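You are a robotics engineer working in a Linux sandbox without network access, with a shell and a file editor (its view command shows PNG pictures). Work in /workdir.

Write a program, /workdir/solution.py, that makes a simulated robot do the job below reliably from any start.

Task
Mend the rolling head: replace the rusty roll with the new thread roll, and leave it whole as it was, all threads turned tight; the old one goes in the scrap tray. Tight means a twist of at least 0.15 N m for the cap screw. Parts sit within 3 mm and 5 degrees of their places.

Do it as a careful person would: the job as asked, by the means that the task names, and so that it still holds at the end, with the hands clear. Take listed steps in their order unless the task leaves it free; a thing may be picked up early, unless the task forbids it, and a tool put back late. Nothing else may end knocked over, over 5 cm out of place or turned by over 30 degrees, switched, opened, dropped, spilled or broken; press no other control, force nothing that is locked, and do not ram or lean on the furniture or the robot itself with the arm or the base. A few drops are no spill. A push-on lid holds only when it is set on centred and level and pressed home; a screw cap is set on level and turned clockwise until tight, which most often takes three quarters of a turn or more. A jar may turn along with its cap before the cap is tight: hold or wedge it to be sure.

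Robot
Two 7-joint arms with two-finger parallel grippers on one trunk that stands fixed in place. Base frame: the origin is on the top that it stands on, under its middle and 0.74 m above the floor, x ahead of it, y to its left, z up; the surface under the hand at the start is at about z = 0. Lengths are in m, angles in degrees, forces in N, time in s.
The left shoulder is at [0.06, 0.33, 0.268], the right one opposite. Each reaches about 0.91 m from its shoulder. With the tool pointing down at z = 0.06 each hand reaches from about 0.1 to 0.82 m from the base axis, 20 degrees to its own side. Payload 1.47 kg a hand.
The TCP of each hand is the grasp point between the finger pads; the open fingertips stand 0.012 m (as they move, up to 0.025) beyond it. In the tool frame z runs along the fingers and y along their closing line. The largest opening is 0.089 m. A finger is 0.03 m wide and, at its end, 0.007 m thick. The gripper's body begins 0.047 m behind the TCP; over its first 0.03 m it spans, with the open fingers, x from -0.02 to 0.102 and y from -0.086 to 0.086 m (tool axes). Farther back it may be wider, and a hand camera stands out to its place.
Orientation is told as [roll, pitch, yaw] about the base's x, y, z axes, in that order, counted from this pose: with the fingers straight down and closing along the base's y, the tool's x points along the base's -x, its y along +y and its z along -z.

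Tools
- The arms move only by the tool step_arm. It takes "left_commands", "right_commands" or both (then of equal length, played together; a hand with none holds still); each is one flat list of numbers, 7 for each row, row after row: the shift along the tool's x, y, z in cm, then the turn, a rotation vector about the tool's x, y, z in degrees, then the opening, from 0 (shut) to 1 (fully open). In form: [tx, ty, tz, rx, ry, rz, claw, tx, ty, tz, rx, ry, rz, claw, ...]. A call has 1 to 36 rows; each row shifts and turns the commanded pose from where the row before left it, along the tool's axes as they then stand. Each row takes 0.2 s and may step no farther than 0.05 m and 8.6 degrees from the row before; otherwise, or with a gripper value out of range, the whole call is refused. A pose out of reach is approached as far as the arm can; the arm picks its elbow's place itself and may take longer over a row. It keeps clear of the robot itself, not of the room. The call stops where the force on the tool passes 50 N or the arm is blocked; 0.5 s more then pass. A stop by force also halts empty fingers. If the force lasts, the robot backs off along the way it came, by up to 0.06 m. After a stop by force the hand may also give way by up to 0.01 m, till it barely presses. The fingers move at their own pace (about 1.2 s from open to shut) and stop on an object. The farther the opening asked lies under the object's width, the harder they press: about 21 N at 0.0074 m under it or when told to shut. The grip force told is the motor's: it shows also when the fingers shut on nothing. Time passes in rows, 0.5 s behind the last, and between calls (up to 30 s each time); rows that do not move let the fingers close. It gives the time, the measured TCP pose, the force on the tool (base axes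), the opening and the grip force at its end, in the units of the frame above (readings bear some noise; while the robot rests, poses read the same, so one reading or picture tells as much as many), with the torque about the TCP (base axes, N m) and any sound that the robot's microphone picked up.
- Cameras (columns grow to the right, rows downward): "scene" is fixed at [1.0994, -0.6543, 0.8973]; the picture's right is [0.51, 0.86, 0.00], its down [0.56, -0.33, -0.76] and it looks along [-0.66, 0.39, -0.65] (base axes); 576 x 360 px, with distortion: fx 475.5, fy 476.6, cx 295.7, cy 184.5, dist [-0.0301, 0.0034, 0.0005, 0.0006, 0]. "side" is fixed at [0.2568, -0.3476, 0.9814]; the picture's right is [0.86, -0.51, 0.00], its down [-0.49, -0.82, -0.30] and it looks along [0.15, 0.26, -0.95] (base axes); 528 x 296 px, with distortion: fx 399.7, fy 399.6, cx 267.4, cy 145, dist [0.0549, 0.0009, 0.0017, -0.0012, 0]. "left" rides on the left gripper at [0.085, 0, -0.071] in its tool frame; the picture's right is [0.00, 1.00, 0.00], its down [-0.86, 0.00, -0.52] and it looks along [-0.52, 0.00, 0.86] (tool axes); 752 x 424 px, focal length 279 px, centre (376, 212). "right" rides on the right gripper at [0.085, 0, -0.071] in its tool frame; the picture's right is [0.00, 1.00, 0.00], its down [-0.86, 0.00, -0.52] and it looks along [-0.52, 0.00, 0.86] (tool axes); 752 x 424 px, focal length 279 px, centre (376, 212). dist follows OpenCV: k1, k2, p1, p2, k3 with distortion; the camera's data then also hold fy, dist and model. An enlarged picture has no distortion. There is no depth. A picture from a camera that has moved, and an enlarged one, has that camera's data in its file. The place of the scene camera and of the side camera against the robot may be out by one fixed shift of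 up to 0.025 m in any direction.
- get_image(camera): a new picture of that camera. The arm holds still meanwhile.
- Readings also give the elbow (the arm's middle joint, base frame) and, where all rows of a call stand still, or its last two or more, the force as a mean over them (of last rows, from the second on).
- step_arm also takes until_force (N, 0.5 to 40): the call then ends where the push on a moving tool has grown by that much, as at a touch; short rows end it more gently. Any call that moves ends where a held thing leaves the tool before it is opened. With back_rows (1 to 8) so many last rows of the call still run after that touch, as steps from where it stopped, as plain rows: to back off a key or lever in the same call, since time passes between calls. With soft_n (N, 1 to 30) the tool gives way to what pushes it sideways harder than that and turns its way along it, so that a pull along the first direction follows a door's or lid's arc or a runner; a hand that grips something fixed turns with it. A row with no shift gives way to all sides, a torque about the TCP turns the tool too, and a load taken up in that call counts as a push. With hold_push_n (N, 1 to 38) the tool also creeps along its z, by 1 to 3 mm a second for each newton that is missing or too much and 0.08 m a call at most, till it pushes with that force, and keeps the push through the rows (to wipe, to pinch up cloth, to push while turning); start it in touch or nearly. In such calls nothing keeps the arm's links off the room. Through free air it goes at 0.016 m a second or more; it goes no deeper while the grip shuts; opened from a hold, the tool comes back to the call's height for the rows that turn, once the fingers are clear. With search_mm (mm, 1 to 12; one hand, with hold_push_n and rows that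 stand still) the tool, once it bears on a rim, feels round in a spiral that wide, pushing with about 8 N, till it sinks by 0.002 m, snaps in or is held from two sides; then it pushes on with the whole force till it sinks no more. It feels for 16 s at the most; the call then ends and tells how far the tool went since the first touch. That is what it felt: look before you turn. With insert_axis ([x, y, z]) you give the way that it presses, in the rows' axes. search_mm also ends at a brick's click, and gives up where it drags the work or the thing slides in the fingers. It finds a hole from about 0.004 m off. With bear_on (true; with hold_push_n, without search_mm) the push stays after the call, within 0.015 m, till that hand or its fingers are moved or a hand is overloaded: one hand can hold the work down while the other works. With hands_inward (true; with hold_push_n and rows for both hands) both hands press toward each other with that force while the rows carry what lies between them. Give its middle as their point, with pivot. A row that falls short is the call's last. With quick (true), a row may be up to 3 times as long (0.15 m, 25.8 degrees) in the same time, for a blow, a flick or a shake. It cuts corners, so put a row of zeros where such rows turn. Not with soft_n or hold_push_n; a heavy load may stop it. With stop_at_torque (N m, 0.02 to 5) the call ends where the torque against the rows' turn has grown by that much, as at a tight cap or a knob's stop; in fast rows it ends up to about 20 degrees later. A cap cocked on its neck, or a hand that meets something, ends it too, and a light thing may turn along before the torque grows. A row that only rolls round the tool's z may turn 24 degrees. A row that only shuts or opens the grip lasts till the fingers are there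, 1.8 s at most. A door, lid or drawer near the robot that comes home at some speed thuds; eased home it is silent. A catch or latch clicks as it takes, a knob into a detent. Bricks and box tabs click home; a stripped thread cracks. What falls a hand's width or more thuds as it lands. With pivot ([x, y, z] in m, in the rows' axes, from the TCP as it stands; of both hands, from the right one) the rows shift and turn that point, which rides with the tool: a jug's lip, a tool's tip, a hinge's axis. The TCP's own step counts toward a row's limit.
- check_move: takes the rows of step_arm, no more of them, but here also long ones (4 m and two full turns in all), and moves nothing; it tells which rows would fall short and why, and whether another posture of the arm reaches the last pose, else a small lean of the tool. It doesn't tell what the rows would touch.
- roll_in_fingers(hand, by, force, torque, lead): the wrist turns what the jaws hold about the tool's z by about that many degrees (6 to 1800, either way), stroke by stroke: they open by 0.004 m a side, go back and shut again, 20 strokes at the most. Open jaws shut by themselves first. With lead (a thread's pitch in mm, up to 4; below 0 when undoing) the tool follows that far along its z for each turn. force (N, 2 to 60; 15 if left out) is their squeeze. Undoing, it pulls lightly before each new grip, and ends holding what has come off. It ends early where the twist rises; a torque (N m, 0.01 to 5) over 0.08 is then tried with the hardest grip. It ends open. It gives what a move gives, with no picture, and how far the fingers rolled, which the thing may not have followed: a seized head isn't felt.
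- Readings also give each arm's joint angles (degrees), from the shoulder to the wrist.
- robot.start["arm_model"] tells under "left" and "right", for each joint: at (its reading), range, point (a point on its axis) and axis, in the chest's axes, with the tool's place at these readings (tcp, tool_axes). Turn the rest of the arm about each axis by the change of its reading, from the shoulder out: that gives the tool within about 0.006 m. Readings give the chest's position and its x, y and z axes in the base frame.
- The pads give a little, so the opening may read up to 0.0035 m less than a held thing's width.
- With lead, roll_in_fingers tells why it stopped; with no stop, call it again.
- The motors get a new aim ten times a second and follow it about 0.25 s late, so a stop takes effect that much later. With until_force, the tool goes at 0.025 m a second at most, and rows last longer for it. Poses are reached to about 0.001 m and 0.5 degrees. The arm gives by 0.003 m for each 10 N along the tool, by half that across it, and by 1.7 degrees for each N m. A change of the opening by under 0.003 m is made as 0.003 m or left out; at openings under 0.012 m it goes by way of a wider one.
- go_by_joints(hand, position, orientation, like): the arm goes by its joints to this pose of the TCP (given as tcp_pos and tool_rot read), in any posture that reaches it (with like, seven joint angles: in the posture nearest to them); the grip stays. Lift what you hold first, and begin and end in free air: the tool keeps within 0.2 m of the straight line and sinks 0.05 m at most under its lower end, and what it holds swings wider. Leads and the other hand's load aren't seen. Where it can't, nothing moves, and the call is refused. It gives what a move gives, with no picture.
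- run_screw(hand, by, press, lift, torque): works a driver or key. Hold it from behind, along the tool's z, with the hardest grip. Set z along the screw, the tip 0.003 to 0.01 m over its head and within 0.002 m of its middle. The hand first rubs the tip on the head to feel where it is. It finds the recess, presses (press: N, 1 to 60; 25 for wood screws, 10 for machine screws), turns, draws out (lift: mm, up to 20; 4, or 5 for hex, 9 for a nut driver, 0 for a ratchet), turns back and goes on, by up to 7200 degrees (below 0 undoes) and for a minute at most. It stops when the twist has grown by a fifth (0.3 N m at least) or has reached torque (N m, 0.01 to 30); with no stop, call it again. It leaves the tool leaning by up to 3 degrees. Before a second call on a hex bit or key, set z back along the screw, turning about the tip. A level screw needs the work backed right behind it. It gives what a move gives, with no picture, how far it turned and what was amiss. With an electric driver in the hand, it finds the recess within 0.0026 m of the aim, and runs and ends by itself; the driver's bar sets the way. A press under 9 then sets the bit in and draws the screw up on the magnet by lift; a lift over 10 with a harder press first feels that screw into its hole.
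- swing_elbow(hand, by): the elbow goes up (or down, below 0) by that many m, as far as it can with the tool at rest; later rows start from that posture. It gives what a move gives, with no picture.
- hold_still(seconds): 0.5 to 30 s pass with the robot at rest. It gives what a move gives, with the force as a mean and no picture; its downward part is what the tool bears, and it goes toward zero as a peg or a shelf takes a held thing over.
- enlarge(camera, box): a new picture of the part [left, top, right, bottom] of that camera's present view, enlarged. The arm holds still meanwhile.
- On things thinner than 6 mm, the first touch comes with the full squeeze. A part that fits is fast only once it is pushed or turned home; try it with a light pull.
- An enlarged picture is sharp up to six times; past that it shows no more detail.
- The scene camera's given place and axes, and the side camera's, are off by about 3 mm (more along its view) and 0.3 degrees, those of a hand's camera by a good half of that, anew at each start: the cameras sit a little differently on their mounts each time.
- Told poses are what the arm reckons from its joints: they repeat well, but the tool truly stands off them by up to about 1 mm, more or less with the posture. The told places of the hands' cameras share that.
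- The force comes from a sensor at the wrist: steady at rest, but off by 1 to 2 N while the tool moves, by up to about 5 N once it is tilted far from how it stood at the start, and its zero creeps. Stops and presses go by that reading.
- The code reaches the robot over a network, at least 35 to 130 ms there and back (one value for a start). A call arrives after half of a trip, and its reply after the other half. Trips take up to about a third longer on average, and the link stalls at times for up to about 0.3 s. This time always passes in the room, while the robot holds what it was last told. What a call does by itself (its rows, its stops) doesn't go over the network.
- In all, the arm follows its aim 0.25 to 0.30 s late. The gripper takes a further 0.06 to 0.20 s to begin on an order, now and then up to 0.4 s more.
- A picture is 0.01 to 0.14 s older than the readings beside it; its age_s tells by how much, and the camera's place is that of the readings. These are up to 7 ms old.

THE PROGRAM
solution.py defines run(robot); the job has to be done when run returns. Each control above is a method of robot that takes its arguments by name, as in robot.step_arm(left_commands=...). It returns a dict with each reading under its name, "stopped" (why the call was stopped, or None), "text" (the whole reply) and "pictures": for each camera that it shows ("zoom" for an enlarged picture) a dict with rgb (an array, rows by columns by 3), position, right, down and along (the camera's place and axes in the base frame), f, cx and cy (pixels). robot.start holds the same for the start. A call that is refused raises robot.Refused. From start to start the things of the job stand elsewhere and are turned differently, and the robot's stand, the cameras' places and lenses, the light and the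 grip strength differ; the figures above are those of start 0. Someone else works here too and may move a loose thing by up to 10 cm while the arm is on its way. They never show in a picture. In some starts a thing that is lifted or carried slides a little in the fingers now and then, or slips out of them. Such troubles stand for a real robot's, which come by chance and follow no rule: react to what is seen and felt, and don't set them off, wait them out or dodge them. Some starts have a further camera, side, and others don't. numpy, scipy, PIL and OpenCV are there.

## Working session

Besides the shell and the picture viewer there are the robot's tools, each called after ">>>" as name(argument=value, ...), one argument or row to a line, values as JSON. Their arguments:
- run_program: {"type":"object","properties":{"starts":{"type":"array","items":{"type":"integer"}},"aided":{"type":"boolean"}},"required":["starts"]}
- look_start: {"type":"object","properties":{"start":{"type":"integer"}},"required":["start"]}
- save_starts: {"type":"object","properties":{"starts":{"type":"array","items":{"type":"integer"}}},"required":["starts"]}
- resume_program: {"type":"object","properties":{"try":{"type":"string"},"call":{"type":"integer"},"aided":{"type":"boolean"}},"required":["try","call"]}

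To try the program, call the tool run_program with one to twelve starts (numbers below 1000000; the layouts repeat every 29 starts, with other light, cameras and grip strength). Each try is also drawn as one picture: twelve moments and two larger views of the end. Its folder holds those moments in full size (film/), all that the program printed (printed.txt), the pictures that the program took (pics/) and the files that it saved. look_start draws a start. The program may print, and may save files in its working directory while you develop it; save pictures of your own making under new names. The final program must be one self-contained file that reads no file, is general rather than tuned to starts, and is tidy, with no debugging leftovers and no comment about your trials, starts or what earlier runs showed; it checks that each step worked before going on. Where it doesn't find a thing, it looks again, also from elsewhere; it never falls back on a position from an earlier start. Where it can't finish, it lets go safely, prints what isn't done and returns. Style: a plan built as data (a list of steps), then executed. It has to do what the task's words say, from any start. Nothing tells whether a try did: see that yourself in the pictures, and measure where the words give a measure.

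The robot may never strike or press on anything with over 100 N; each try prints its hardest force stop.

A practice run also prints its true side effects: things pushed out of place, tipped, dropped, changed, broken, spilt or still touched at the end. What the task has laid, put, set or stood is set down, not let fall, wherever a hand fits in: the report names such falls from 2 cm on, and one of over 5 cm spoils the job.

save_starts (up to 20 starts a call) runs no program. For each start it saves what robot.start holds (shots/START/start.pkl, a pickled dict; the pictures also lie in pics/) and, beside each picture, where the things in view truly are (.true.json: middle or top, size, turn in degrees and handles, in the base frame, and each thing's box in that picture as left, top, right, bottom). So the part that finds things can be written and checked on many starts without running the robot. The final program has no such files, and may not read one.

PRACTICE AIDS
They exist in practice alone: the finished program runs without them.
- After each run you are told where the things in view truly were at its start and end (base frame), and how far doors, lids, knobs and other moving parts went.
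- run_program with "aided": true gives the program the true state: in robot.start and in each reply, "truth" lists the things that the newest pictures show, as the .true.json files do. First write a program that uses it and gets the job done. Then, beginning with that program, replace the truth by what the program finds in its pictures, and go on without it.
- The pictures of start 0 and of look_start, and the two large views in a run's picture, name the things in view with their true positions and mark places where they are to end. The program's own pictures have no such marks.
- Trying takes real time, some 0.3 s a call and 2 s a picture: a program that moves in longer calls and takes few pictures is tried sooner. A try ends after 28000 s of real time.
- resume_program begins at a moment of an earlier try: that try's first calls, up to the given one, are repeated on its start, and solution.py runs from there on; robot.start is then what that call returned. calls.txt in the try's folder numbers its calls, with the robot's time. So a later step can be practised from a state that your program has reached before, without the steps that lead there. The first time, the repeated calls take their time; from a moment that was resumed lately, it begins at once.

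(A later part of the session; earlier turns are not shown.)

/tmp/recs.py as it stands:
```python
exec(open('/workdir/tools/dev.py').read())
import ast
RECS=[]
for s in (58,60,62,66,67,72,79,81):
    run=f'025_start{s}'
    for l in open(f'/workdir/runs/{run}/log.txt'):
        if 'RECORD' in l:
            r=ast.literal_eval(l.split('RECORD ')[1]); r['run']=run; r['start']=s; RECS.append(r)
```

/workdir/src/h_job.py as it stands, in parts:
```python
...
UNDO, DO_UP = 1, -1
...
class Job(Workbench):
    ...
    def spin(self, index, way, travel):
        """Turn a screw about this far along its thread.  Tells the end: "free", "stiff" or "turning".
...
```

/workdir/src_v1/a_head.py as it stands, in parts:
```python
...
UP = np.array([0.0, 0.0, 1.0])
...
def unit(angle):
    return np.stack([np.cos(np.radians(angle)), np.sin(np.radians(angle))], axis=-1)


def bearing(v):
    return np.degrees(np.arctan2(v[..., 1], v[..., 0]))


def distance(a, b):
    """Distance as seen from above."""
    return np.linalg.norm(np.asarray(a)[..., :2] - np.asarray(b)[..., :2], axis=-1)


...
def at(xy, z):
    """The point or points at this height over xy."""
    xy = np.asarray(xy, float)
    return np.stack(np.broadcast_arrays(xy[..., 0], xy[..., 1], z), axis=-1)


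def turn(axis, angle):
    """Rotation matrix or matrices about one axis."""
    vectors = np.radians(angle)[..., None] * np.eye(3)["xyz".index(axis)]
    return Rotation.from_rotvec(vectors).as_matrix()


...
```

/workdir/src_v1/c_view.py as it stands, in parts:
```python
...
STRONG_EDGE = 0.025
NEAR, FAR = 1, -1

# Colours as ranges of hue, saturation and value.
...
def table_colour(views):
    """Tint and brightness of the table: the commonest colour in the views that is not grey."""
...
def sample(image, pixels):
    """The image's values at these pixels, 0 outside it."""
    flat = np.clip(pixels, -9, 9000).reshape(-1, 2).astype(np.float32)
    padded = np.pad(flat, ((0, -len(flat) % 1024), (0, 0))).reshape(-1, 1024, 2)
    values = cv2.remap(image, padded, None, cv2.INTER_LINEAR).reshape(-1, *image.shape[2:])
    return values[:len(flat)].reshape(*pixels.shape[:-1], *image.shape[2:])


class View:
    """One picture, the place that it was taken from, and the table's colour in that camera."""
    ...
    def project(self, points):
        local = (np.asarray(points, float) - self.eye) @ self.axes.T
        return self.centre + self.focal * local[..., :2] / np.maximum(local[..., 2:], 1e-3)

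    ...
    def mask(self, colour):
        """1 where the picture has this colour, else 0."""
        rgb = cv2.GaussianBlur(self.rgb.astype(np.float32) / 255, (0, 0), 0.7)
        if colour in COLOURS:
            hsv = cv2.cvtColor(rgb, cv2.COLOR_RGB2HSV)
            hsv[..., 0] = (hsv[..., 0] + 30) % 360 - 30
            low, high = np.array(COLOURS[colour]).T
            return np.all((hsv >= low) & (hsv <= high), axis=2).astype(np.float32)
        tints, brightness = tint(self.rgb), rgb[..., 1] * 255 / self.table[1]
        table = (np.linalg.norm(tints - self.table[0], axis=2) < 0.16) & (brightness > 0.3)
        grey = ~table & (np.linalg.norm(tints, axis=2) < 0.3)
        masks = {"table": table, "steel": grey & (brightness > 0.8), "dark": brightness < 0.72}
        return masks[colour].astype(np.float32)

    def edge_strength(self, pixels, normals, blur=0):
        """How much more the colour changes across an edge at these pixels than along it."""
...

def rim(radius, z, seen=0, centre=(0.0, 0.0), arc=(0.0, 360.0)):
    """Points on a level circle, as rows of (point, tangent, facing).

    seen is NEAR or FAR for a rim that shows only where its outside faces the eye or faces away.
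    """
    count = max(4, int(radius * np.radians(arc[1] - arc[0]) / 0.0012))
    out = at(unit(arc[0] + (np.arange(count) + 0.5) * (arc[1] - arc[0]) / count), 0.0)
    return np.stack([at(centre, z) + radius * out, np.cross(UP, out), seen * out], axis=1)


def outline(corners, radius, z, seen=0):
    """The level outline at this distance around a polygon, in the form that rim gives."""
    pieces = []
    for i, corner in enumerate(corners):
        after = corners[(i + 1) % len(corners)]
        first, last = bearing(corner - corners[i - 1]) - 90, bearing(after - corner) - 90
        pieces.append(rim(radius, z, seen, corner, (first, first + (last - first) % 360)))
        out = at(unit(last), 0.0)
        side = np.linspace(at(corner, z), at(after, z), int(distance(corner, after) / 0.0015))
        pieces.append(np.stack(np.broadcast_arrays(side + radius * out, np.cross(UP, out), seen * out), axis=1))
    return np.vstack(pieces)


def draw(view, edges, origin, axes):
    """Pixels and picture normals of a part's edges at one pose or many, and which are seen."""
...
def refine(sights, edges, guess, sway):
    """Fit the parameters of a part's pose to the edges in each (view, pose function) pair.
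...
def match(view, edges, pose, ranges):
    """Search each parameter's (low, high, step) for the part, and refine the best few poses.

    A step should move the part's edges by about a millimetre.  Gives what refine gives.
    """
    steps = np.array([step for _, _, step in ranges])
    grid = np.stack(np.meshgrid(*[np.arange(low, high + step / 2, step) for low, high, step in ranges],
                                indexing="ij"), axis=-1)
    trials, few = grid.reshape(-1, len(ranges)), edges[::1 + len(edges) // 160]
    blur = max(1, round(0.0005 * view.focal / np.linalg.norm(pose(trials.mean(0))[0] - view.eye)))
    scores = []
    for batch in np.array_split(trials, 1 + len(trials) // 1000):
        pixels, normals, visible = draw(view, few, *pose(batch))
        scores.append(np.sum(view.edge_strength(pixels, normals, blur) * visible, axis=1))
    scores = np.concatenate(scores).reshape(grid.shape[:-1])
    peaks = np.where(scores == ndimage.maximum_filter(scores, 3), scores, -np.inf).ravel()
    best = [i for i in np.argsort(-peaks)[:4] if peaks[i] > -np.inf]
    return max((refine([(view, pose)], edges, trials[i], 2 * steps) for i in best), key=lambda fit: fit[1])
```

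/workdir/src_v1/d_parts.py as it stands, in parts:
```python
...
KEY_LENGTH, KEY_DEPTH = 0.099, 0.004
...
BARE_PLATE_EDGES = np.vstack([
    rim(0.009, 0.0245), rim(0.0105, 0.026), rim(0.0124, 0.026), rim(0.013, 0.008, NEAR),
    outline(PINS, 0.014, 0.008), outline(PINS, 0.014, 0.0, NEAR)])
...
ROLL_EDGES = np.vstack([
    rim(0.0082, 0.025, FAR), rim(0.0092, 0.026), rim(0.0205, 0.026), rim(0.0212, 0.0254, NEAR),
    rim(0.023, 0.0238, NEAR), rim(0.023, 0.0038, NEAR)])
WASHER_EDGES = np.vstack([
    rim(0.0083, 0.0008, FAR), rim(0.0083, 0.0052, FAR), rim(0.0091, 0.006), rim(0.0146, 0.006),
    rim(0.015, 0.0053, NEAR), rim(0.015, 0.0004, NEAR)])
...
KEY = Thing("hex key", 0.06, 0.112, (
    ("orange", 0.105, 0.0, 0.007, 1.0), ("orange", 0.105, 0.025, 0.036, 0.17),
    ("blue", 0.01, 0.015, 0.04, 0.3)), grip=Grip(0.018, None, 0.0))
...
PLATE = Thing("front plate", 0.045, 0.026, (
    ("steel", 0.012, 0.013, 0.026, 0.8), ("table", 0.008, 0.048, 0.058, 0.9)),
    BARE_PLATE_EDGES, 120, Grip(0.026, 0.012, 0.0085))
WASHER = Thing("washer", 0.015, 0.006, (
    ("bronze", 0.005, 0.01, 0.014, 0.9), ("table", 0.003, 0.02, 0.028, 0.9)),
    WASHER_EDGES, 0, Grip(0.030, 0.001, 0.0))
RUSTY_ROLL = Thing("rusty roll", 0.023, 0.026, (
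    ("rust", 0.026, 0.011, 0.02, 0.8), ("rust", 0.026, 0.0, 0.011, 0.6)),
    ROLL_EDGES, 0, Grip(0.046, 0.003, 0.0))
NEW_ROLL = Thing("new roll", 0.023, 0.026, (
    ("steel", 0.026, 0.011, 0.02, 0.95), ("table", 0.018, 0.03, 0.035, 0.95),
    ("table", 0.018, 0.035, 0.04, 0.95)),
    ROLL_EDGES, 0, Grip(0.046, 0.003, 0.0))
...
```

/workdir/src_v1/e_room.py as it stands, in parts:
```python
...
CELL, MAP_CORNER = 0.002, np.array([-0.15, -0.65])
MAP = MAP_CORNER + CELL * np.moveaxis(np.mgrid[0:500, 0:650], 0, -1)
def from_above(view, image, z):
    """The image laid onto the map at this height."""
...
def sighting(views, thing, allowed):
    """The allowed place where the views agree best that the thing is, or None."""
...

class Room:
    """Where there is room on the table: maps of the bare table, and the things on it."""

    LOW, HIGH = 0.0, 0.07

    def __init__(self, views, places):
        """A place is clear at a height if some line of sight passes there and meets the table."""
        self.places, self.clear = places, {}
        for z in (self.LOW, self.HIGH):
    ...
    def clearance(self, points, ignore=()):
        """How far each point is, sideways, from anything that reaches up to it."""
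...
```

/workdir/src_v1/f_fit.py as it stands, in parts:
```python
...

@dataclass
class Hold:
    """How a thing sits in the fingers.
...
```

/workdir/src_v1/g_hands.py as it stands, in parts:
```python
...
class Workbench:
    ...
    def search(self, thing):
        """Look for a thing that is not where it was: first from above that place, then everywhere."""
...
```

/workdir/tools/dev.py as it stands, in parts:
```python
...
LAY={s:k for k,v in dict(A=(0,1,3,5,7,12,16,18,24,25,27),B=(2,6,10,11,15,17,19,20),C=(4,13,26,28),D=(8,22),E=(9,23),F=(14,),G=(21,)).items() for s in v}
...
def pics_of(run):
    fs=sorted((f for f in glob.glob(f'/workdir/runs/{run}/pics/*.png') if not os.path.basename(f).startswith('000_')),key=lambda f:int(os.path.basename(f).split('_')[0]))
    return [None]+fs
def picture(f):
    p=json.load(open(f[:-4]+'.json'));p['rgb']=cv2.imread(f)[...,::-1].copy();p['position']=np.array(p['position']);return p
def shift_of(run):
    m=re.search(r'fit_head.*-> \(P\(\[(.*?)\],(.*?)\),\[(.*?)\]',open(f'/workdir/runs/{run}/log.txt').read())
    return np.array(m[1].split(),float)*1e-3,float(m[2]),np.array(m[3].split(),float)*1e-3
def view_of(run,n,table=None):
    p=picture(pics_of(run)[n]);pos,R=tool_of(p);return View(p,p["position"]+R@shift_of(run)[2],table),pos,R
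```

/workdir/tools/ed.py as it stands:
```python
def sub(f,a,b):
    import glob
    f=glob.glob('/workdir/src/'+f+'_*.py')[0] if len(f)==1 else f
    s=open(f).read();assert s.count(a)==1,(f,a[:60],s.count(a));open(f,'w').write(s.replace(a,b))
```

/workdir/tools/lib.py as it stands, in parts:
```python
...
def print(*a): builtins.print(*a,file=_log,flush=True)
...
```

```bash
cd /workdir; python3 - <<'E'
import glob,re
for f in sorted(glob.glob('runs/02[015]_start*/log.txt')):
    out=[];cur=None
    for l in open(f):
        if re.search(r'> spin \d,1,',l): cur=[]
        elif cur is not None and 'twist' in l:
            m=re.search(r'dF \[(.*?)\] z (\S+) gap (\S+)',l); cur.append((float(m[1].split()[2]),float(m[3])))
        elif cur is not None and 'spin  ->' in l:
            k=0
            while cur[-1-k][0]>-2: k+=1
            out.append('%d/%d g%.0f'%(k,len(cur),cur[-1][1])); cur=None
    print(f.split('/')[1],out)
E
sed -n '/> spin 2,1/,/spin  ->/p' runs/025_start60/log.txt | grep '!'
```

```text
020_start1 ['2/19 g12', '2/19 g12', '2/19 g13']
020_start11 ['2/19 g13', '2/19 g13', '2/19 g13']
020_start13 ['2/19 g12', '2/19 g13', '2/19 g13']
020_start14 ['2/19 g13', '2/19 g13', '2/19 g13']
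020_start18 ['2/19 g12', '2/19 g12', '2/19 g13']
020_start21 ['2/19 g13', '2/19 g13', '2/19 g13']
020_start22 ['2/19 g13', '2/19 g13', '2/19 g13']
020_start7 ['2/19 g13', '2/19 g13', '2/19 g13']
021_start29 ['2/19 g13', '2/19 g13', '2/19 g13']
021_start31 ['2/19 g13', '2/19 g13', '2/19 g13']
021_start32 ['2/19 g13', '2/19 g13', '2/19 g13']
021_start33 ['2/19 g12', '2/19 g13', '2/19 g13']
021_start34 ['2/19 g12', '2/19 g13', '2/19 g13']
021_start37 ['2/19 g13', '2/19 g13', '2/19 g13']
021_start38 ['2/19 g13', '2/19 g13', '2/19 g12']
021_start39 ['2/19 g12', '2/19 g13', '2/19 g13']
021_start43 ['2/19 g13', '2/19 g13', '2/19 g13']
021_start46 ['2/19 g13', '2/19 g13', '2/19 g13']
021_start52 ['2/19 g13', '2/19 g13', '2/19 g13']
021_start55 ['2/19 g13', '2/19 g13', '2/19 g13']
025_start58 ['2/19 g12', '2/19 g13', '2/19 g13']
025_start60 ['2/19 g13', '2/19 g13', '2/19 g0']
025_start62 ['2/19 g13', '2/19 g13', '2/19 g12']
025_start66 ['2/19 g12', '2/19 g13', '2/19 g12']
025_start67 ['2/19 g0', '2/19 g13', '2/19 g13']
025_start72 ['2/19 g12', '2/19 g13', '2/19 g0']
025_start79 ['2/19 g13', '2/19 g13', '2/19 g13']
025_start81 ['2/19 g13', '2/19 g13', '2/19 g12']
```

```bash
cd /workdir
cat tools/ed.py; python3 - <<'E'
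exec(open('tools/ed.py').read())
sub('c','''NEAR, FAR = 1, -1
''','''NEAR, FAR, ABOVE = (1, 0), (-1, 0), (0, 1)      # the side that an edge shows from: outward, upward
''')
sub('c','''def rim(radius, z, seen=0, centre=(0.0, 0.0), arc=(0.0, 360.0)):
    """Points on a level circle, as rows of (point, tangent, facing).

    seen is NEAR or FAR for a rim that shows only where its outside faces the eye or faces away.
    """
    count = max(4, int(radius * np.radians(arc[1] - arc[0]) / 0.0012))
    out = at(unit(arc[0] + (np.arange(count) + 0.5) * (arc[1] - arc[0]) / count), 0.0)
    return np.stack([at(centre, z) + radius * out, np.cross(UP, out), seen * out], axis=1)


def outline(corners, radius, z, seen=0):
    """The level outline at this distance around a polygon, in the form that rim gives."""
''','''def level_edge(points, out, seen):
    """Points on a level edge with this outward side, as rows of (point, tangent, facing)."""
    return np.stack(np.broadcast_arrays(points, np.cross(UP, out), seen[0] * out + seen[1] * UP), axis=1)


def rim(radius, z, seen=ABOVE, centre=(0.0, 0.0), arc=(0.0, 360.0)):
    count = max(4, int(radius * np.radians(arc[1] - arc[0]) / 0.0012))
    out = at(unit(arc[0] + (np.arange(count) + 0.5) * (arc[1] - arc[0]) / count), 0.0)
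    return level_edge(at(centre, z) + radius * out, out, seen)


def outline(corners, radius, z, seen=ABOVE):
    """The level outline at this distance around a polygon."""
''')
sub('c','''        pieces.append(np.stack(np.broadcast_arrays(side + radius * out, np.cross(UP, out), seen * out), axis=1))
''','''        pieces.append(level_edge(side + radius * out, out, seen))
''')
E
cat > /tmp/hunt.py <<'E'
def shell(colour, radii, heights):
    return colour, np.array([at(r * unit(a), z) for r in radii for z in heights for a in range(0, 360, 30)])
BODY = {
 WASHER: [shell("bronze", (0.010, 0.014), (0.001, 0.005))],
 RUSTY_ROLL: [shell("rust", (0.013, 0.021), (0.002, 0.024))],
 NEW_ROLL: [shell("steel", (0.013, 0.021), (0.002, 0.024))],
 PLATE: [("steel", np.vstack([shell("", (0.011,), (0.024,))[1], shell("", (0.019,), (0.007,))[1]]))],
 KEY: [("handle", np.array([(x, y, KEY_LENGTH + z) for x in np.linspace(-0.035, 0.035, 5) for y in (-0.006, 0.006) for z in (-0.006, 0.006)])),
       ("dark", np.array([(0, 0, z) for z in np.linspace(0.002, 0.085, 14)]))],
}
def both_faces(edges, height):
    face = edges[edges[:, 2, 2] > 0] * [1, 1, -1]
    face[:, 0, 2] += height
    return np.vstack([edges, face])
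EDGES = {WASHER: both_faces(WASHER_EDGES, 0.006), RUSTY_ROLL: both_faces(ROLL_EDGES, 0.026), NEW_ROLL: both_faces(ROLL_EDGES, 0.026), PLATE: BARE_PLATE_EDGES, KEY: None}
def hunt(views, thing, middle, twins=(), N=1500, W=1.0, rounds=14, most=180, seed=0):
    rng = np.random.default_rng(seed)
    body, edges = BODY[thing], EDGES[thing]
    hub = body[0][1].mean(0)
    points = np.vstack([p for _, p in body]) - hub
    masks = [[view.mask(c) for c, _ in body] for view in views]
    middles = middle + rng.normal(0, 0.008, (4 * N, 3))
    turns = Rotation.random(4 * N, rng)
    for size in np.geomspace(0.006, 0.0005, rounds):
        axes = turns.as_matrix()
        middles[:, 2] -= np.minimum(0, middles[:, 2] + (axes[:, 2] @ points.T).min(1))
        origins = middles - axes @ hub
        colours, lines = np.zeros(len(axes)), np.zeros(len(axes))
        for view, vm in zip(views, masks):
            blur = max(1, round(0.5 * size * view.focal / np.linalg.norm(middle - view.eye)))
            for (_, pts), mask in zip(body, vm):
                colours += sample(cv2.GaussianBlur(mask, (0, 0), blur), view.project(origins[:, None] + pts @ np.swapaxes(axes, 1, 2))).mean(1) / len(body) / len(views)
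            if edges is not None:
                pixels, normals, visible = draw(view, edges[::1 + len(edges) // 100], origins, axes)
                lines += 0.001 * 0 + (view.edge_strength(pixels, normals, blur) * visible).mean(1) * blur / len(views)
        score = colours + W * lines
        score -= 9 * (axes[:, 2, 2] < np.cos(np.radians(most)) - 1e-9)
        for twin in twins: score -= 9 * (np.linalg.norm(middles - twin, axis=1) < 0.01)
        order = np.argsort(-score)
        best = order[0]
        result = origins[best], axes[best], colours[best], lines[best]
        picks = np.repeat(order[:N // 20], 20)
        middles = middles[picks] + rng.normal(0, size / 2, (N, 3))
        turns = Rotation.from_rotvec(rng.normal(0, size / 2 / thing.radius, (N, 3))) * turns[picks]
    return result
E
cat > /tmp/t1.py <<'E'
exec(open('/tmp/recs.py').read()); exec(open('/tmp/hunt.py').read())
TH={'front plate':PLATE,'washer':WASHER,'rusty roll':RUSTY_ROLL,'new roll':NEW_ROLL,'hex key':KEY}
def table_of(r):
    P=pics_of(r['run']); 
    for a in (1,5):
        if r['side'] in os.path.basename(P[a]): return table_colour([View(picture(f),None,None) for f in P[a:a+4]])
def views_of(r):
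    t=table_of(r); a,b=r['pics']; P=pics_of(r['run'])
    V=[view_of(r['run'],n,t)[0] for n in range(a,b+1)]
    k=0 if r['thing']=='front plate' else 4
    return V[:k],V[k:]
def judge(r,origin,axes):
    th=TH[r['thing']]; t=r['truth']
    c=origin+axes[:,2]*(0.054 if th is KEY else th.height/2)
    tilt=np.degrees(np.arccos(axes[2,2])); tt=t['tilt']
    if th not in (KEY,PLATE): tilt=min(tilt,180-tilt); tt=min(tt,180-tt)
    return 'err %s tilt %.0f/%d'%(np.round((c-t['centre'])*1e3,1),tilt,tt)
if __name__=='__main__':
  W=float(sys.argv[1])
  rng=np.random.default_rng(1)
  for r in RECS:
    far,near=views_of(r)
    if len(near)<2: continue
    th=TH[r['thing']]; c=np.array(r['truth']['centre'])
    if th is KEY:
        sc=np.array([np.mean([from_above(v,v.mask('handle'),z) for v in near],0) for z in (0.009,)])[0]
        sc=ndimage.gaussian_filter(sc,4)*(distance(MAP,c)<0.08); c=at(MAP.reshape(-1,2)[sc.argmax()],0.01)
    t0=time.time()
    o,A,col,lin=hunt(near,th,c+rng.normal(0,0.005,3),W=W,most=40 if th is PLATE else 180)
    s=''
    if th is not KEY:
        pose=lambda p:(p[:3],Rotation.from_rotvec(p[3:],degrees=True).as_matrix()@A)
        p,share=refine([(v,pose) for v in near],EDGES[th],[*o,0,0,0],np.array([.002,.002,.002,4,4,4]))
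        s='| %s q%.2f'%(judge(r,*pose(p)),share)
    print(r['start'],r['thing'][:6],len(near),judge(r,o,A),'c%.2f l%.2f'%(col,lin),s,'%.1fs'%(time.time()-t0))
E
python3 /tmp/t1.py 1.0
```

```text
def sub(f,a,b):
    import glob
    f=glob.glob('/workdir/src/'+f+'_*.py')[0] if len(f)==1 else f
    s=open(f).read();assert s.count(a)==1,(f,a[:60],s.count(a));open(f,'w').write(s.replace(a,b))
58 front  3 err [ 6.8 -1.9 -1.6] tilt 10/11 c0.77 l0.40 | err [ 6.8 -1.8 -1.7] tilt 11/11 q0.80 3.5s
58 washer 3 err [-0.2  0.1 -0.5] tilt 2/0 c0.97 l0.34 | err [-0.3  0.1 -1.1] tilt 0/0 q0.70 4.0s
58 rusty  3 err [-1.   0.7 -0.5] tilt 0/0 c0.94 l0.24 | err [-1.1  0.8 -0.7] tilt 0/0 q0.72 4.6s
58 new ro 3 err [-1.   0.4 -1.3] tilt 43/43 c0.69 l0.26 | err [-0.8  0.3 -1.3] tilt 43/43 q0.74 3.5s
58 hex ke 3 err [-0.6  2.1 -1. ] tilt 90/90 c1.00 l0.00  0.5s
60 front  3 err [-1.5 -7.2 -1.1] tilt 11/11 c0.83 l0.42 | err [-1.4 -7.1 -1.2] tilt 11/11 q0.80 3.5s
60 washer 3 err [ 0.3  0.6 -0.1] tilt 0/0 c0.98 l0.34 | err [ 0.3  0.6 -0.7] tilt 0/0 q0.62 4.0s
60 rusty  3 err [ 0.3 -0.4 -0.3] tilt 1/0 c0.92 l0.22 | err [ 0.4 -0.3 -0.4] tilt 1/0 q0.62 3.8s
60 new ro 2 err [ 0.3  0.  -0. ] tilt 1/0 c0.93 l0.35 | err [ 0.3 -0.2 -0.3] tilt 0/0 q0.85 2.7s
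60 hex ke 3 err [ -3.    1.8 -24.1] tilt 86/112 c1.00 l0.00  0.5s
62 front  3 err [-1.7 -7.1 -1.4] tilt 10/10 c0.85 l0.41 | err [-1.7 -7.  -1.3] tilt 11/10 q0.76 3.5s
62 washer 3 err [ 0.3  0.1 -0.5] tilt 1/0 c0.96 l0.35 | err [ 0.2  0.  -1.1] tilt 0/0 q0.81 3.4s
62 new ro 3 err [ 0.1 -0.1 -0.2] tilt 1/0 c0.92 l0.28 | err [ 0.2 -0.1 -0.6] tilt 1/0 q0.70 3.1s
66 front  3 err [-1.6 -7.4 -0.9] tilt 11/11 c0.82 l0.42 | err [-1.7 -7.6 -1.3] tilt 11/11 q0.73 2.8s
66 washer 3 err [ 0.2 -0.5  0.4] tilt 1/0 c0.96 l0.33 | err [ 0.2 -0.5 -0.1] tilt 1/0 q0.65 4.0s
66 hex ke 3 err [ 0.2 -0.2 -1.2] tilt 91/90 c1.00 l0.00  0.5s
67 front  3 err [ 3.7 -8.2 -2. ] tilt 11/12 c0.87 l0.44 | err [ 3.7 -8.1 -1.9] tilt 12/12 q0.83 3.2s
67 washer 3 err [-0.7 -0.7 -1. ] tilt 1/0 c0.91 l0.35 | err [-0.6 -0.7 -1.3] tilt 0/0 q0.77 3.7s
67 rusty  3 err [-1.1 -2.2 -1.3] tilt 1/0 c0.95 l0.17 | err [-1.  -2.1 -1.7] tilt 1/0 q0.47 3.1s
67 new ro 2 err [-1.2 -1.6 -1.2] tilt 2/0 c0.87 l0.31 | err [-1.  -1.6 -1.3] tilt 1/0 q0.66 2.0s
72 front  3 err [ 6.3 -1.8 -1.9] tilt 10/10 c0.86 l0.43 | err [ 6.3 -1.7 -1.8] tilt 10/10 q0.81 2.9s
72 washer 3 err [-0.7 -0.9 -0.3] tilt 3/0 c0.94 l0.30 | err [-0.6 -0.6 -0.7] tilt 0/0 q0.43 3.4s
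72 rusty  3 err [-1.4  0.9 -1.4] tilt 0/0 c0.96 l0.22 | err [-1.3  0.8 -1.6] tilt 1/0 q0.59 3.7s
72 new ro 3 err [ 3.1  0.8 -1. ] tilt 85/90 c0.58 l0.17 | err [ 3.1  0.7 -1.2] tilt 85/90 q0.37 3.4s
72 hex ke 3 err [-2.2  0.9  0.1] tilt 178/180 c0.99 l0.00  0.5s
79 front  3 err [ 7.8 -2.  -1.9] tilt 11/11 c0.60 l0.43 | err [ 7.8 -1.9 -2. ] tilt 11/11 q0.79 3.5s
79 washer 3 err [-0.9 -0.2 -0.8] tilt 1/0 c0.98 l0.30 | err [-0.8 -0.4 -1.9] tilt 0/0 q0.60 4.3s
79 rusty  2 err [ 0.3 -0.4 -1.2] tilt 2/0 c0.94 l0.18 | err [ 0.1 -0.3 -1.5] tilt 2/0 q0.54 2.6s
79 hex ke 3 err [-0.6 -0.6 -5. ] tilt 86/90 c1.00 l0.00  0.4s
81 front  3 err [ 3.3 -6.6 -1.7] tilt 11/11 c0.86 l0.42 | err [ 3.2 -6.6 -1.8] tilt 11/11 q0.77 3.1s
81 washer 3 err [-0.6 -0.6 -1.6] tilt 20/21 c0.91 l0.31 | err [-0.7 -0.6 -1.9] tilt 21/21 q0.76 4.6s
```

```bash
cd /workdir; cat > src/d_parts.py <<'E'


# ---------------------------------------------------------------- the things of the job

# Heights in the head: where a roll, a washer and the plate bear, and the screws' heads when tight.
ROLL_SEAT, WASHER_SEAT, PLATE_SEAT, SCREW_TOP = 0.044, 0.070, 0.076, 0.092
PIN_TOP = 0.082
PINS = 0.031 * unit(np.array([0.0, 120.0, 240.0]))
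SCREW_WIDTH, THREAD_LENGTH, THREAD_PITCH = 0.013, 0.0076, 0.00125
TRAY_FLOOR = 0.004
HOLDER_FLOOR, HOLDER_TOP = 0.004, 0.045
KEY_LENGTH = 0.099          # from the middle of its handle to its tip


def screw_edges(centre):
    """The head of a screw that bears on the plate."""
    return np.vstack([rim(0.0065, 0.0155, FAR, centre), rim(0.0065, 0.008, NEAR, centre)])


def two_faced(height, *rims):
    """The edges of a ring whose underside looks like its top."""
    edges = np.vstack(rims)
    underside = edges[edges[:, 2, 2] > 0] * [1, 1, -1]
    underside[:, 0, 2] += height
    return np.vstack([edges, underside])


def lattice(*ticks):
    """All points with these values along each axis."""
    return np.stack(np.meshgrid(*ticks, indexing="ij"), axis=-1)


def hoops(*sizes):
    """Points on level circles of these radii and heights."""
    return np.vstack([at(radius * unit(np.arange(0, 360, 30)), z) for radius, z in sizes])


BARE_PLATE_EDGES = np.vstack([
    rim(0.009, 0.0245), rim(0.0105, 0.026), rim(0.0124, 0.026), rim(0.013, 0.008, NEAR),
    outline(PINS, 0.014, 0.008), outline(PINS, 0.014, 0.0, NEAR)])
PLATE_EDGES = np.vstack([BARE_PLATE_EDGES, *map(screw_edges, PINS)])
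ROLL_EDGES = two_faced(
    0.026, rim(0.0082, 0.025, FAR), rim(0.0092, 0.026), rim(0.0205, 0.026),
    rim(0.0212, 0.0254, NEAR), rim(0.023, 0.0238, NEAR), rim(0.023, 0.0038, NEAR))
WASHER_EDGES = two_faced(
    0.006, rim(0.0083, 0.0008, FAR), rim(0.0083, 0.0052, FAR), rim(0.0091, 0.006), rim(0.0146, 0.006),
    rim(0.015, 0.0053, NEAR), rim(0.015, 0.0004, NEAR))
HOLE_EDGES = np.vstack([rim(0.0055, HOLDER_TOP), rim(0.004, HOLDER_TOP - 0.0015)])
ROLL_BODY = hoops((0.013, 0.002), (0.021, 0.002), (0.013, 0.024), (0.021, 0.024))

# The fingers' gap on a thing, the fingertips' height over its underside, and how far off its
# middle the pads take it.
Grip = namedtuple("Grip", "width tips offset", defaults=[0.0])


@dataclass(eq=False)
class Thing:
    """A thing as it stands or lies on the table.

    look tells how it shows from afar, as rings of (colour, height, inner radius, outer radius,
    share of the ring that has the colour).  body holds points within it, by their colour.
    period is the turn after which it looks the same, 0 if it is round.
    """

    name: str
    radius: float
    height: float
    look: tuple = ()
    body: dict = None
    edges: np.ndarray = None
    period: float = 0
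    grip: Grip = None


HEAD = Thing("rolling head", 0.093, 0.102, look=(
    ("steel", 0.086, 0.013, 0.024, 0.9), ("dark", 0.012, 0.056, 0.066, 0.8),
    ("table", 0.0, 0.097, 0.11, 0.9)))
TRAY = Thing("scrap tray", 0.083, 0.03, look=(
    ("red", 0.02, 0.03, 0.05, 1.0), ("red", 0.02, 0.05, 0.07, 0.7), ("table", 0.015, 0.088, 0.1, 0.9)))
HOLDER = Thing("key holder", 0.06, HOLDER_TOP, edges=HOLE_EDGES)
KEY = Thing("hex key", 0.04, 0.112, grip=Grip(0.018, 0.0), look=(
    ("orange", 0.105, 0.0, 0.007, 1.0), ("orange", 0.105, 0.025, 0.036, 0.17),
    ("blue", 0.01, 0.015, 0.04, 0.3)))
FALLEN_KEY = Thing("fallen hex key", 0.06, 0.018, period=360, grip=Grip(0.076, 0.001), body={
    "handle": lattice([-0.006, 0.006], np.linspace(-0.035, 0.035, 5), [0.003, 0.015]).reshape(-1, 3),
    "black": lattice(np.linspace(-0.097, -0.014, 14), [0.0], [0.009]).reshape(-1, 3)})
PLATE = Thing(
    "front plate", 0.045, 0.026, edges=BARE_PLATE_EDGES, period=120, grip=Grip(0.026, 0.012, 0.0085),
    look=(("steel", 0.012, 0.013, 0.026, 0.8), ("table", 0.008, 0.048, 0.058, 0.9)),
    body={"steel": hoops((0.011, 0.024), (0.019, 0.002))})
WASHER = Thing(
    "washer", 0.015, 0.006, edges=WASHER_EDGES, grip=Grip(0.030, 0.001),
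    look=(("bronze", 0.005, 0.01, 0.014, 0.9), ("table", 0.003, 0.02, 0.028, 0.9)),
    body={"bronze": hoops((0.01, 0.001), (0.014, 0.001), (0.01, 0.005), (0.014, 0.005))})
RUSTY_ROLL = Thing(
    "rusty roll", 0.023, 0.026, edges=ROLL_EDGES, grip=Grip(0.046, 0.003), body={"rust": ROLL_BODY},
    look=(("rust", 0.026, 0.011, 0.02, 0.8), ("rust", 0.026, 0.0, 0.011, 0.6)))
NEW_ROLL = Thing(
    "new roll", 0.023, 0.026, edges=ROLL_EDGES, grip=Grip(0.046, 0.003), body={"steel": ROLL_BODY},
    look=(("steel", 0.026, 0.011, 0.02, 0.95), ("table", 0.018, 0.03, 0.035, 0.95),
          ("table", 0.018, 0.035, 0.04, 0.95)))
# The coloured oblongs that show from above: colour, height, length and width.
OBLONGS = {KEY: ("handle", HOLDER_FLOOR + KEY_LENGTH, 0.076, 0.018), TRAY: ("red", 0.03, 0.13, 0.1)}

LEVEL = np.eye(3)


class Place(namedtuple("Place", "pos yaw lean", defaults=[0.0, LEVEL])):
    """The middle of a thing's underside, its yaw, and the rotation that then tips it."""

    @property
    def axis(self):
        return self.lean[:, 2]

    @property
    def is_level(self):
        return self.lean is LEVEL

    @property
    def on_head(self):
        return self.pos[2] > ROLL_SEAT - 0.004

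    def middle(self, thing):
        return self.pos + thing.height / 2 * self.axis

    def tilt(self, yaw):
        """How far it leans towards this direction."""
        return np.degrees(np.arctan2(self.axis[:2] @ unit(yaw), self.axis[2]))
E
python3 - <<'E'
exec(open('tools/ed.py').read())
sub('c','''        masks = {"table": table, "steel": grey & (brightness > 0.8), "dark": brightness < 0.72}
''','''        masks = {"table": table, "steel": grey & (brightness > 0.8), "dark": brightness < 0.72,
                 "black": ~table & (np.linalg.norm(tints, axis=2) < 0.45) & (brightness < 0.6)}
''')
sub('c','''    grid = np.stack(np.meshgrid(*[np.arange(low, high + step / 2, step) for low, high, step in ranges],
                                indexing="ij"), axis=-1)
''','''    grid = lattice(*[np.arange(low, high + step / 2, step) for low, high, step in ranges])
''')
sub('d','''def lattice(*ticks):
    """All points with these values along each axis."""
    return np.stack(np.meshgrid(*ticks, indexing="ij"), axis=-1)


''','')
sub('a','''def turn(axis, angle):''','''def lattice(*ticks):
    """All points with these values along each axis."""
    return np.stack(np.meshgrid(*ticks, indexing="ij"), axis=-1)


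def turn(axis, angle):''')
sub('e','''class Room:''','''def leads(views, thing, allowed):
    """The likeliest few points for the middle of a thing that may lie any way, by its main colour."""
    colour, points = next(iter(thing.body.items()))
    masks, heights = [view.mask(colour) for view in views], np.arange(0.005, 0.11, 0.01)
    blur = np.ptp(points[:, 0]) / CELL / 3
    voxels = at(MAP, heights[:, None, None])
    scores = []
    for z, layer in zip(heights, voxels):
        shares = np.sort([from_above(view, mask, z) for view, mask in zip(views, masks)], axis=0)
        scores.append(ndimage.gaussian_filter(shares[-3:].prod(0) ** (1 / 3), blur) * allowed(layer) - z)
    scores, found = np.array(scores), []
    while len(found) < 4 and scores.max() > 0.15:
        found.append(voxels.reshape(-1, 3)[scores.argmax()])
        scores[np.linalg.norm((voxels - found[-1]) * [1, 1, 0.5], axis=-1) < 0.03] = 0
    return found


class Room:''')
sub('f','''@dataclass
class Hold:''','''def breed(views, thing, near, twins):
    """Breed a swarm of poses towards the one whose colours and edges the views bear out best.

    The thing's middle keeps off its twins' middles.  Gives that pose and its colours' share.
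    """
    chance, middle = np.random.default_rng(0), thing.height / 2 * UP
    points = np.vstack(list(thing.body.values())) - middle
    masks = [{colour: view.mask(colour) for colour in thing.body} for view in views]
    middles, turns = chance.normal(near, 0.009, (8000, 3)), Rotation.random(8000, chance)
    for size in np.geomspace(0.007, 0.0005, 15):
        axes = turns.as_matrix()
        middles[:, 2] = np.maximum(middles[:, 2], -(axes[:, 2] @ points.T).min(1))
        origins, shares, lines = middles - axes @ middle, [], [0.0]
        for view, own_masks in zip(views, masks):
            blur = max(1, round(size / 2 * view.focal / np.linalg.norm(near - view.eye)))
            for colour, body in thing.body.items():
                pixels = view.project(origins[:, None] + body @ np.swapaxes(axes, 1, 2))
                shares.append(sample(cv2.GaussianBlur(own_masks[colour], (0, 0), blur), pixels).mean(1))
            if thing.edges is not None:
                pixels, normals, visible = draw(view, thing.edges[::len(thing.edges) // 90], origins, axes)
                lines.append(blur * np.mean(view.edge_strength(pixels, normals, blur) * visible, axis=1))
        barred = (np.linalg.norm(middles[:, None] - twins, axis=2) < 0.012).any(1)
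        best = np.argsort(barred - np.mean(shares, axis=0) - sum(lines) / len(views))[:80]
        parents = np.repeat(best, 20)
        middles = chance.normal(middles[parents], size / 2)
        turns = Rotation.from_rotvec(chance.normal(0, size / 2 / thing.radius, middles.shape)) * turns[parents]
    return origins[best[0]], axes[best[0]], np.mean(shares, axis=0)[best[0]]


def fit_lying(views, thing, near, twins):
    """The place of a thing that lies any way with its middle near this point, or None."""
    pos, axes, share = breed(views, thing, near, twins)
    if thing.edges is not None:
        def pose(values, bred=axes):
            return values[:3], Rotation.from_rotvec(values[3:], degrees=True).as_matrix() @ bred

        sights, sway = [(view, pose) for view in views], np.repeat([0.002, 4.0], 3)
        values, edge_share = refine(sights, thing.edges, [*pos, 0, 0, 0], sway)
        (pos, axes), share = pose(values), share / 2 + edge_share * 0.8
    print_share.append(share)
    if share < 0.55:
        return None
    if axes[2, 2] < 0 and thing is not PLATE:
        pos, axes = pos + thing.height * axes[:, 2], axes @ turn("x", 180.0)
    yaw = bearing(axes[:, 0])
    place = Place(pos, yaw, axes @ turn("z", -yaw))
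    if axes[2, 2] < np.cos(np.radians(5)):
        return place
    pos = place.middle(thing) - thing.height / 2 * UP
    return Place(at(pos, 0.0) if pos[2] < 0.0025 else pos, yaw)
print_share = []


@dataclass
class Hold:''')
E
cat > /tmp/t2.py <<'E'
exec(open('/tmp/recs.py').read())
TH={'front plate':PLATE,'washer':WASHER,'rusty roll':RUSTY_ROLL,'new roll':NEW_ROLL,'hex key':FALLEN_KEY}
def survey(r):
    P=pics_of(r['run']); V=[]; T={}
    for a in (1,5):
        vs=[View(p,p['position'],None) for p in map(picture,P[a:a+4])]; t=table_colour(vs)
        for v in vs: v.table=t
        V+=vs; T['left' if 'left' in P[a] else 'right']=t
    return V,T
def judge(r,pl):
    if pl is None: return 'NONE'
    th=TH[r['thing']]; t=r['truth']; A=pl.lean@turn('z',pl.yaw)
    c=pl.middle(th)-(A[:,0]*0.045 if th is FALLEN_KEY else 0)
    tilt=np.degrees(np.arccos(A[2,0 if th is FALLEN_KEY else 2])); tt=t['tilt']
    if th not in (FALLEN_KEY,PLATE): tilt=min(tilt,180-tilt); tt=min(tt,180-tt)
    return 'err %s tilt %.0f/%d'%(np.round((c-t['centre'])*1e3,1),tilt,tt)
if __name__=='__main__':
  rng=np.random.default_rng(1); last=None
  for r in RECS:
    if r['run']!=last:
        V,T=survey(r); hp,hy,_=shift_of(r['run']); last=r['run']
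        places={th:Place(at(sighting(V,th,1),0)) for th in (HEAD,TRAY,KEY,NEW_ROLL)}; places[HOLDER]=places[KEY]
        room=Room(V,places)
        yaw={'A':225,'B':135,'C':135,'D':135,'E':180,'F':225,'G':225}[LAY[r['start']%29]]
        pins=[hp[:2]+0.031*unit(yaw+120*i) for i in range(3)]
        others=[(at(p,z),rad) for p in pins[1:] for z,rad in ((0.057,0.023),(0.073,0.015))]
    a,b=r['pics']; W=[view_of(r['run'],n,T[r['side']])[0] for n in range(a,b+1)]
    th=TH[r['thing']]; c=np.array(r['truth']['centre'])
    if th is PLATE: L=[c+[0.012,-0.01,0.008]]; near=W; plate=(c,0.045)
    else:
        near=W[4:]; t0=time.time()
        def allowed(p):
            ok=room.clearance(at(p,0.0),list(places))>0.8*p[...,2]
            for m,rad in others+[plate]*(th is not WASHER): ok&=np.linalg.norm(p-m,axis=-1)>rad+0.005
            return ok
        L=leads(W[:4],th,allowed)
    d=[int(np.linalg.norm(l-c)*1e3) for l in L]
    s=''
    if len(near)>=2 and L:
        s=judge(r,fit_lying(near,th,L[int(np.argmin(d))],np.array([m for m,_ in others])))+' q%.2f'%print_share[-1]
    print(r['start'],r['thing'][:6],d,s,flush=True)
E
time python3 /tmp/t2.py
```

```text
58 front  [17] err [ 6.8 -1.8 -1.7] tilt 11/11 q1.01
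58 washer [2] err [-0.3  0.1  0. ] tilt 0/0 q1.05
58 rusty  [2, 48, 28, 29] err [-1.1  0.8  0. ] tilt 0/0 q1.05
58 new ro [577, 596, 253, 261] NONE q0.00
58 hex ke [48, 49, 107, 51] err [-0.4  1.6  0. ] tilt 90/90 q1.00
60 front  [17] err [-1.4 -7.1 -1.2] tilt 11/11 q1.06
60 washer [2] err [0.3 0.6 0. ] tilt 0/0 q0.98
60 rusty  [2, 47, 30, 30] err [ 0.4 -0.3  0. ] tilt 0/0 q0.94
60 new ro [322, 8, 479, 296] err [ 0.3 -0.2  0. ] tilt 0/0 q1.15
60 hex ke [50, 153, 49, 159] err [-3.9  2.1  5.2] tilt 102/112 q0.85
62 front  [17] err [-1.7 -7.  -1.3] tilt 11/10 q1.03
62 washer [2] err [0.3 0.  0. ] tilt 0/0 q1.14
62 rusty  [6, 407, 39, 31] 
62 new ro [537, 539, 541, 543] NONE q0.00
66 front  [17] err [-1.7 -7.6 -1.3] tilt 11/11 q0.99
66 washer [2] err [ 0.2 -0.5  0. ] tilt 0/0 q1.00
66 rusty  [15] 
66 new ro [510, 480, 529, 500] 
66 hex ke [43, 52, 59, 292] err [0.6 0.  0. ] tilt 90/90 q1.00
67 front  [17] err [ 3.7 -8.1 -1.9] tilt 12/12 q1.08
67 washer [2, 58] err [-0.6 -0.7 -1.3] tilt nan/0 q1.08
67 rusty  [8, 45, 30, 33] err [-1.2 -1.9  0. ] tilt 0/0 q0.85
67 new ro [331, 559, 159, 2] err [-1.2 -1.9  0. ] tilt 0/0 q0.97
67 hex ke [44, 52, 165, 56] 
72 front  [17] err [ 6.3 -1.7 -1.8] tilt 10/10 q1.08
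72 washer [2] err [-0.6 -0.7  0. ] tilt 0/0 q0.82
72 rusty  [] 
72 new ro [442, 478, 416, 472] NONE q0.00
72 hex ke [52, 50, 43] err [-2.1 -1.2  6.4] tilt 159/180 q0.63
79 front  [17] err [ 7.8 -1.9 -2. ] tilt 11/11 q0.93
79 washer [2] err [-0.8 -0.4  0. ] tilt 0/0 q0.98
79 rusty  [8, 45, 31, 31] err [ 0.1 -0.3  0. ] tilt nan/0 q0.90
79 new ro [777, 783, 254, 131] 
79 hex ke [42, 122, 53, 52] err [-1.   1.1  0. ] tilt 90/90 q0.98
81 front  [17] err [ 3.3 -6.6 -1.7] tilt 11/11 q1.03
81 washer [4] err [-0.7 -0.6 -1.9] tilt 21/21 q1.07
81 hex ke [41, 50, 53, 141] /tmp/t2.py:14: RuntimeWarning: invalid value encountered in arccos
  tilt=np.degrees(np.arccos(A[2,0 if th is FALLEN_KEY else 2])); tt=t['tilt']

real	4m1.555s
user	3m46.400s
sys	0m15.607s
```

```bash
cd /workdir; cat > /tmp/t3.py <<'E'
exec(open('/tmp/t2.py').read().split("if __name__")[0])
ims=[]
for r in RECS:
    if (r['start'],r['thing']) in ((72,'hex key'),(60,'hex key'),(72,'rusty roll'),(72,'new roll'),(58,'new roll')):
        V,T=survey(r); a,b=r['pics']; key=r['thing']=='hex key'
        for n in (range(b-2,b+1) if key else range(a,a+3)):
            v=view_of(r['run'],n,T[r['side']])[0]; im=v.rgb[...,::-1].copy()
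            m=v.mask('black' if key else 'rust' if 'rusty' in r['thing'] else 'steel')>0.5; im[m]=(255,0,255)
            if not key:
                p=v.project(np.array(r['truth']['centre'])).astype(int); im=cv2.copyMakeBorder(im,200,200,200,200,0)[p[1]+130:p[1]+270,p[0]+76:p[0]+324]
            ims.append(cv2.resize(im,(376,212)))
cv2.imwrite('view/t.png',np.vstack([np.hstack(ims[i:i+3]) for i in range(0,len(ims),3)]))
E
python3 /tmp/t3.py
```

```text
(no output)
```

View /workdir/view/t.png

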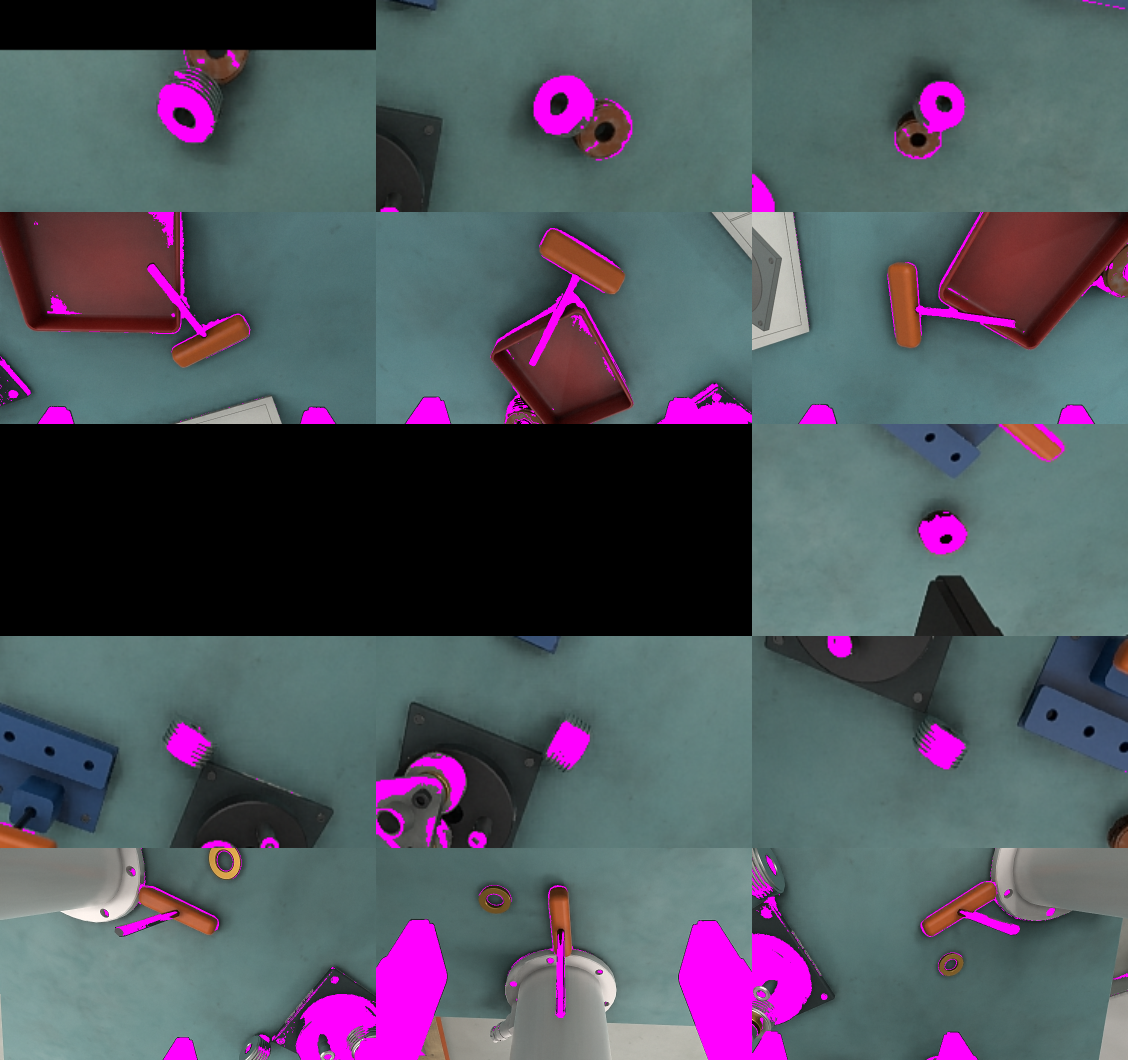

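```bash
cd /workdir; python3 - <<'E'
exec(open('tools/ed.py').read())
sub('e','''        shares = np.sort([from_above(view, mask, z) for view, mask in zip(views, masks)], axis=0)
        scores.append(ndimage.gaussian_filter(shares[-3:].prod(0) ** (1 / 3), blur) * allowed(layer) - z)
    scores, found = np.array(scores), []
    while len(found) < 4 and scores.max() > 0.15:
''','''        patches = [cv2.GaussianBlur(share, (0, 0), blur) - cv2.GaussianBlur(share, (0, 0), 3 * blur + 5)
                   for share in (from_above(view, mask, z) for view, mask in zip(views, masks))]
        scores.append(np.sort(patches, axis=0)[-3:].mean(0) * allowed(layer) - z / 2)
    scores, found = np.array(scores), []
    while len(found) < 4 and scores.max() > 0.08:
''')
sub('f','''def breed(views, thing, near, twins):''','''def breed(views, thing, near, spread, twins):''')
sub('f','''chance.normal(near, 0.009, (8000, 3))''','''chance.normal(near, spread, (8000, 3))''')
s=open('src/f_fit.py').read()
a=s.index('def fit_lying'); b=s.index('    if axes[2, 2] < 0 and thing')
s=s[:a]+'''def fit_lying(views, thing, near, twins):
    """The place of a thing that lies any way with its middle near this point, or None."""
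    fits = []
    for spread in (0.009, 0.003, 0.006):
        pos, axes, share = breed(views, thing, near, spread, twins)
        if thing.edges is not None:
            def pose(values, bred=axes):
                return values[:3], Rotation.from_rotvec(values[3:], degrees=True).as_matrix() @ bred

            sights, sway = [(view, pose) for view in views], np.repeat([0.002, 4.0], 3)
            values, edge_share = refine(sights, thing.edges, [*pos, 0, 0, 0], sway)
            (pos, axes), share = pose(values), 0.5 * share + 0.8 * edge_share
        fits.append((pos, axes, share))
        near = pos + thing.height / 2 * axes[:, 2]
        if share > 0.9:
            break
    pos, axes, share = max(fits, key=lambda fit: fit[2])
    print_share.append(share)
    if share < 0.55:
        return None
'''+s[b:]
open('src/f_fit.py','w').write(s)
E
sed -i 's/    if th is PLATE: L=/    if th in (PLATE,WASHER): plate=plate if th is WASHER else (c,0.045); continue\n    if th is PLATE: L=/' /tmp/t2.py; time python3 /tmp/t2.py 2>&1 | grep -v -i warn
```

```text
58 rusty  [8, 44, 263, 282] err [-1.1  0.8  0. ] tilt 0/0 q1.07
58 new ro [11, 41, 195, 642] err [-0.8  0.3 -1.3] tilt 43/43 q0.93
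58 hex ke [52, 51, 95, 118] err [-0.3  1.6  0. ] tilt 90/90 q1.00
60 rusty  [9, 36, 82, 27] err [ 0.4 -0.3  0. ] tilt 0/0 q0.95
  tilt=np.degrees(np.arccos(A[2,0 if th is FALLEN_KEY else 2])); tt=t['tilt']
60 new ro [9, 43, 171, 273] err [ 0.3 -0.2  0. ] tilt nan/0 q1.14
60 hex ke [56, 152, 53, 33] err [-0.8  0.1 -1.4] tilt 112/112 q0.99
62 rusty  [27, 13, 404, 422] 
62 new ro [8, 37, 292, 254] err [ 0.2 -0.2  0. ] tilt 0/0 q1.00
66 rusty  [15, 712, 679, 130] 
66 new ro [12, 28, 300, 463] 
66 hex ke [53, 54, 54, 292] err [0.2 0.1 0. ] tilt 90/90 q0.99
67 rusty  [8, 52, 355, 382] err [-1.2 -1.9  0. ] tilt 0/0 q0.84
67 new ro [331, 158, 112, 8] err [-1.  -1.7  0. ] tilt 0/0 q0.92
67 hex ke [52, 53, 163, 167] 
72 rusty  [11, 28, 69, 316] err [-1.3  0.8  0. ] tilt 0/0 q0.95
72 new ro [18, 421, 396, 448] err [2.7 0.9 0.5] tilt 79/90 q0.58
72 hex ke [55, 39, 59, 316] err [-1.7  0.5 -0.7] tilt 178/180 q0.95
79 rusty  [8, 45, 45, 45] err [ 0.1 -0.3  0. ] tilt nan/0 q0.90
79 new ro [412, 392, 427, 280] 
79 hex ke [53, 52, 129, 120] err [-1.1  1.  -1.1] tilt 88/90 q0.98
81 hex ke [51, 51, 158, 46] 
real	3m41.461s
user	3m10.905s
sys	0m13.983s
```

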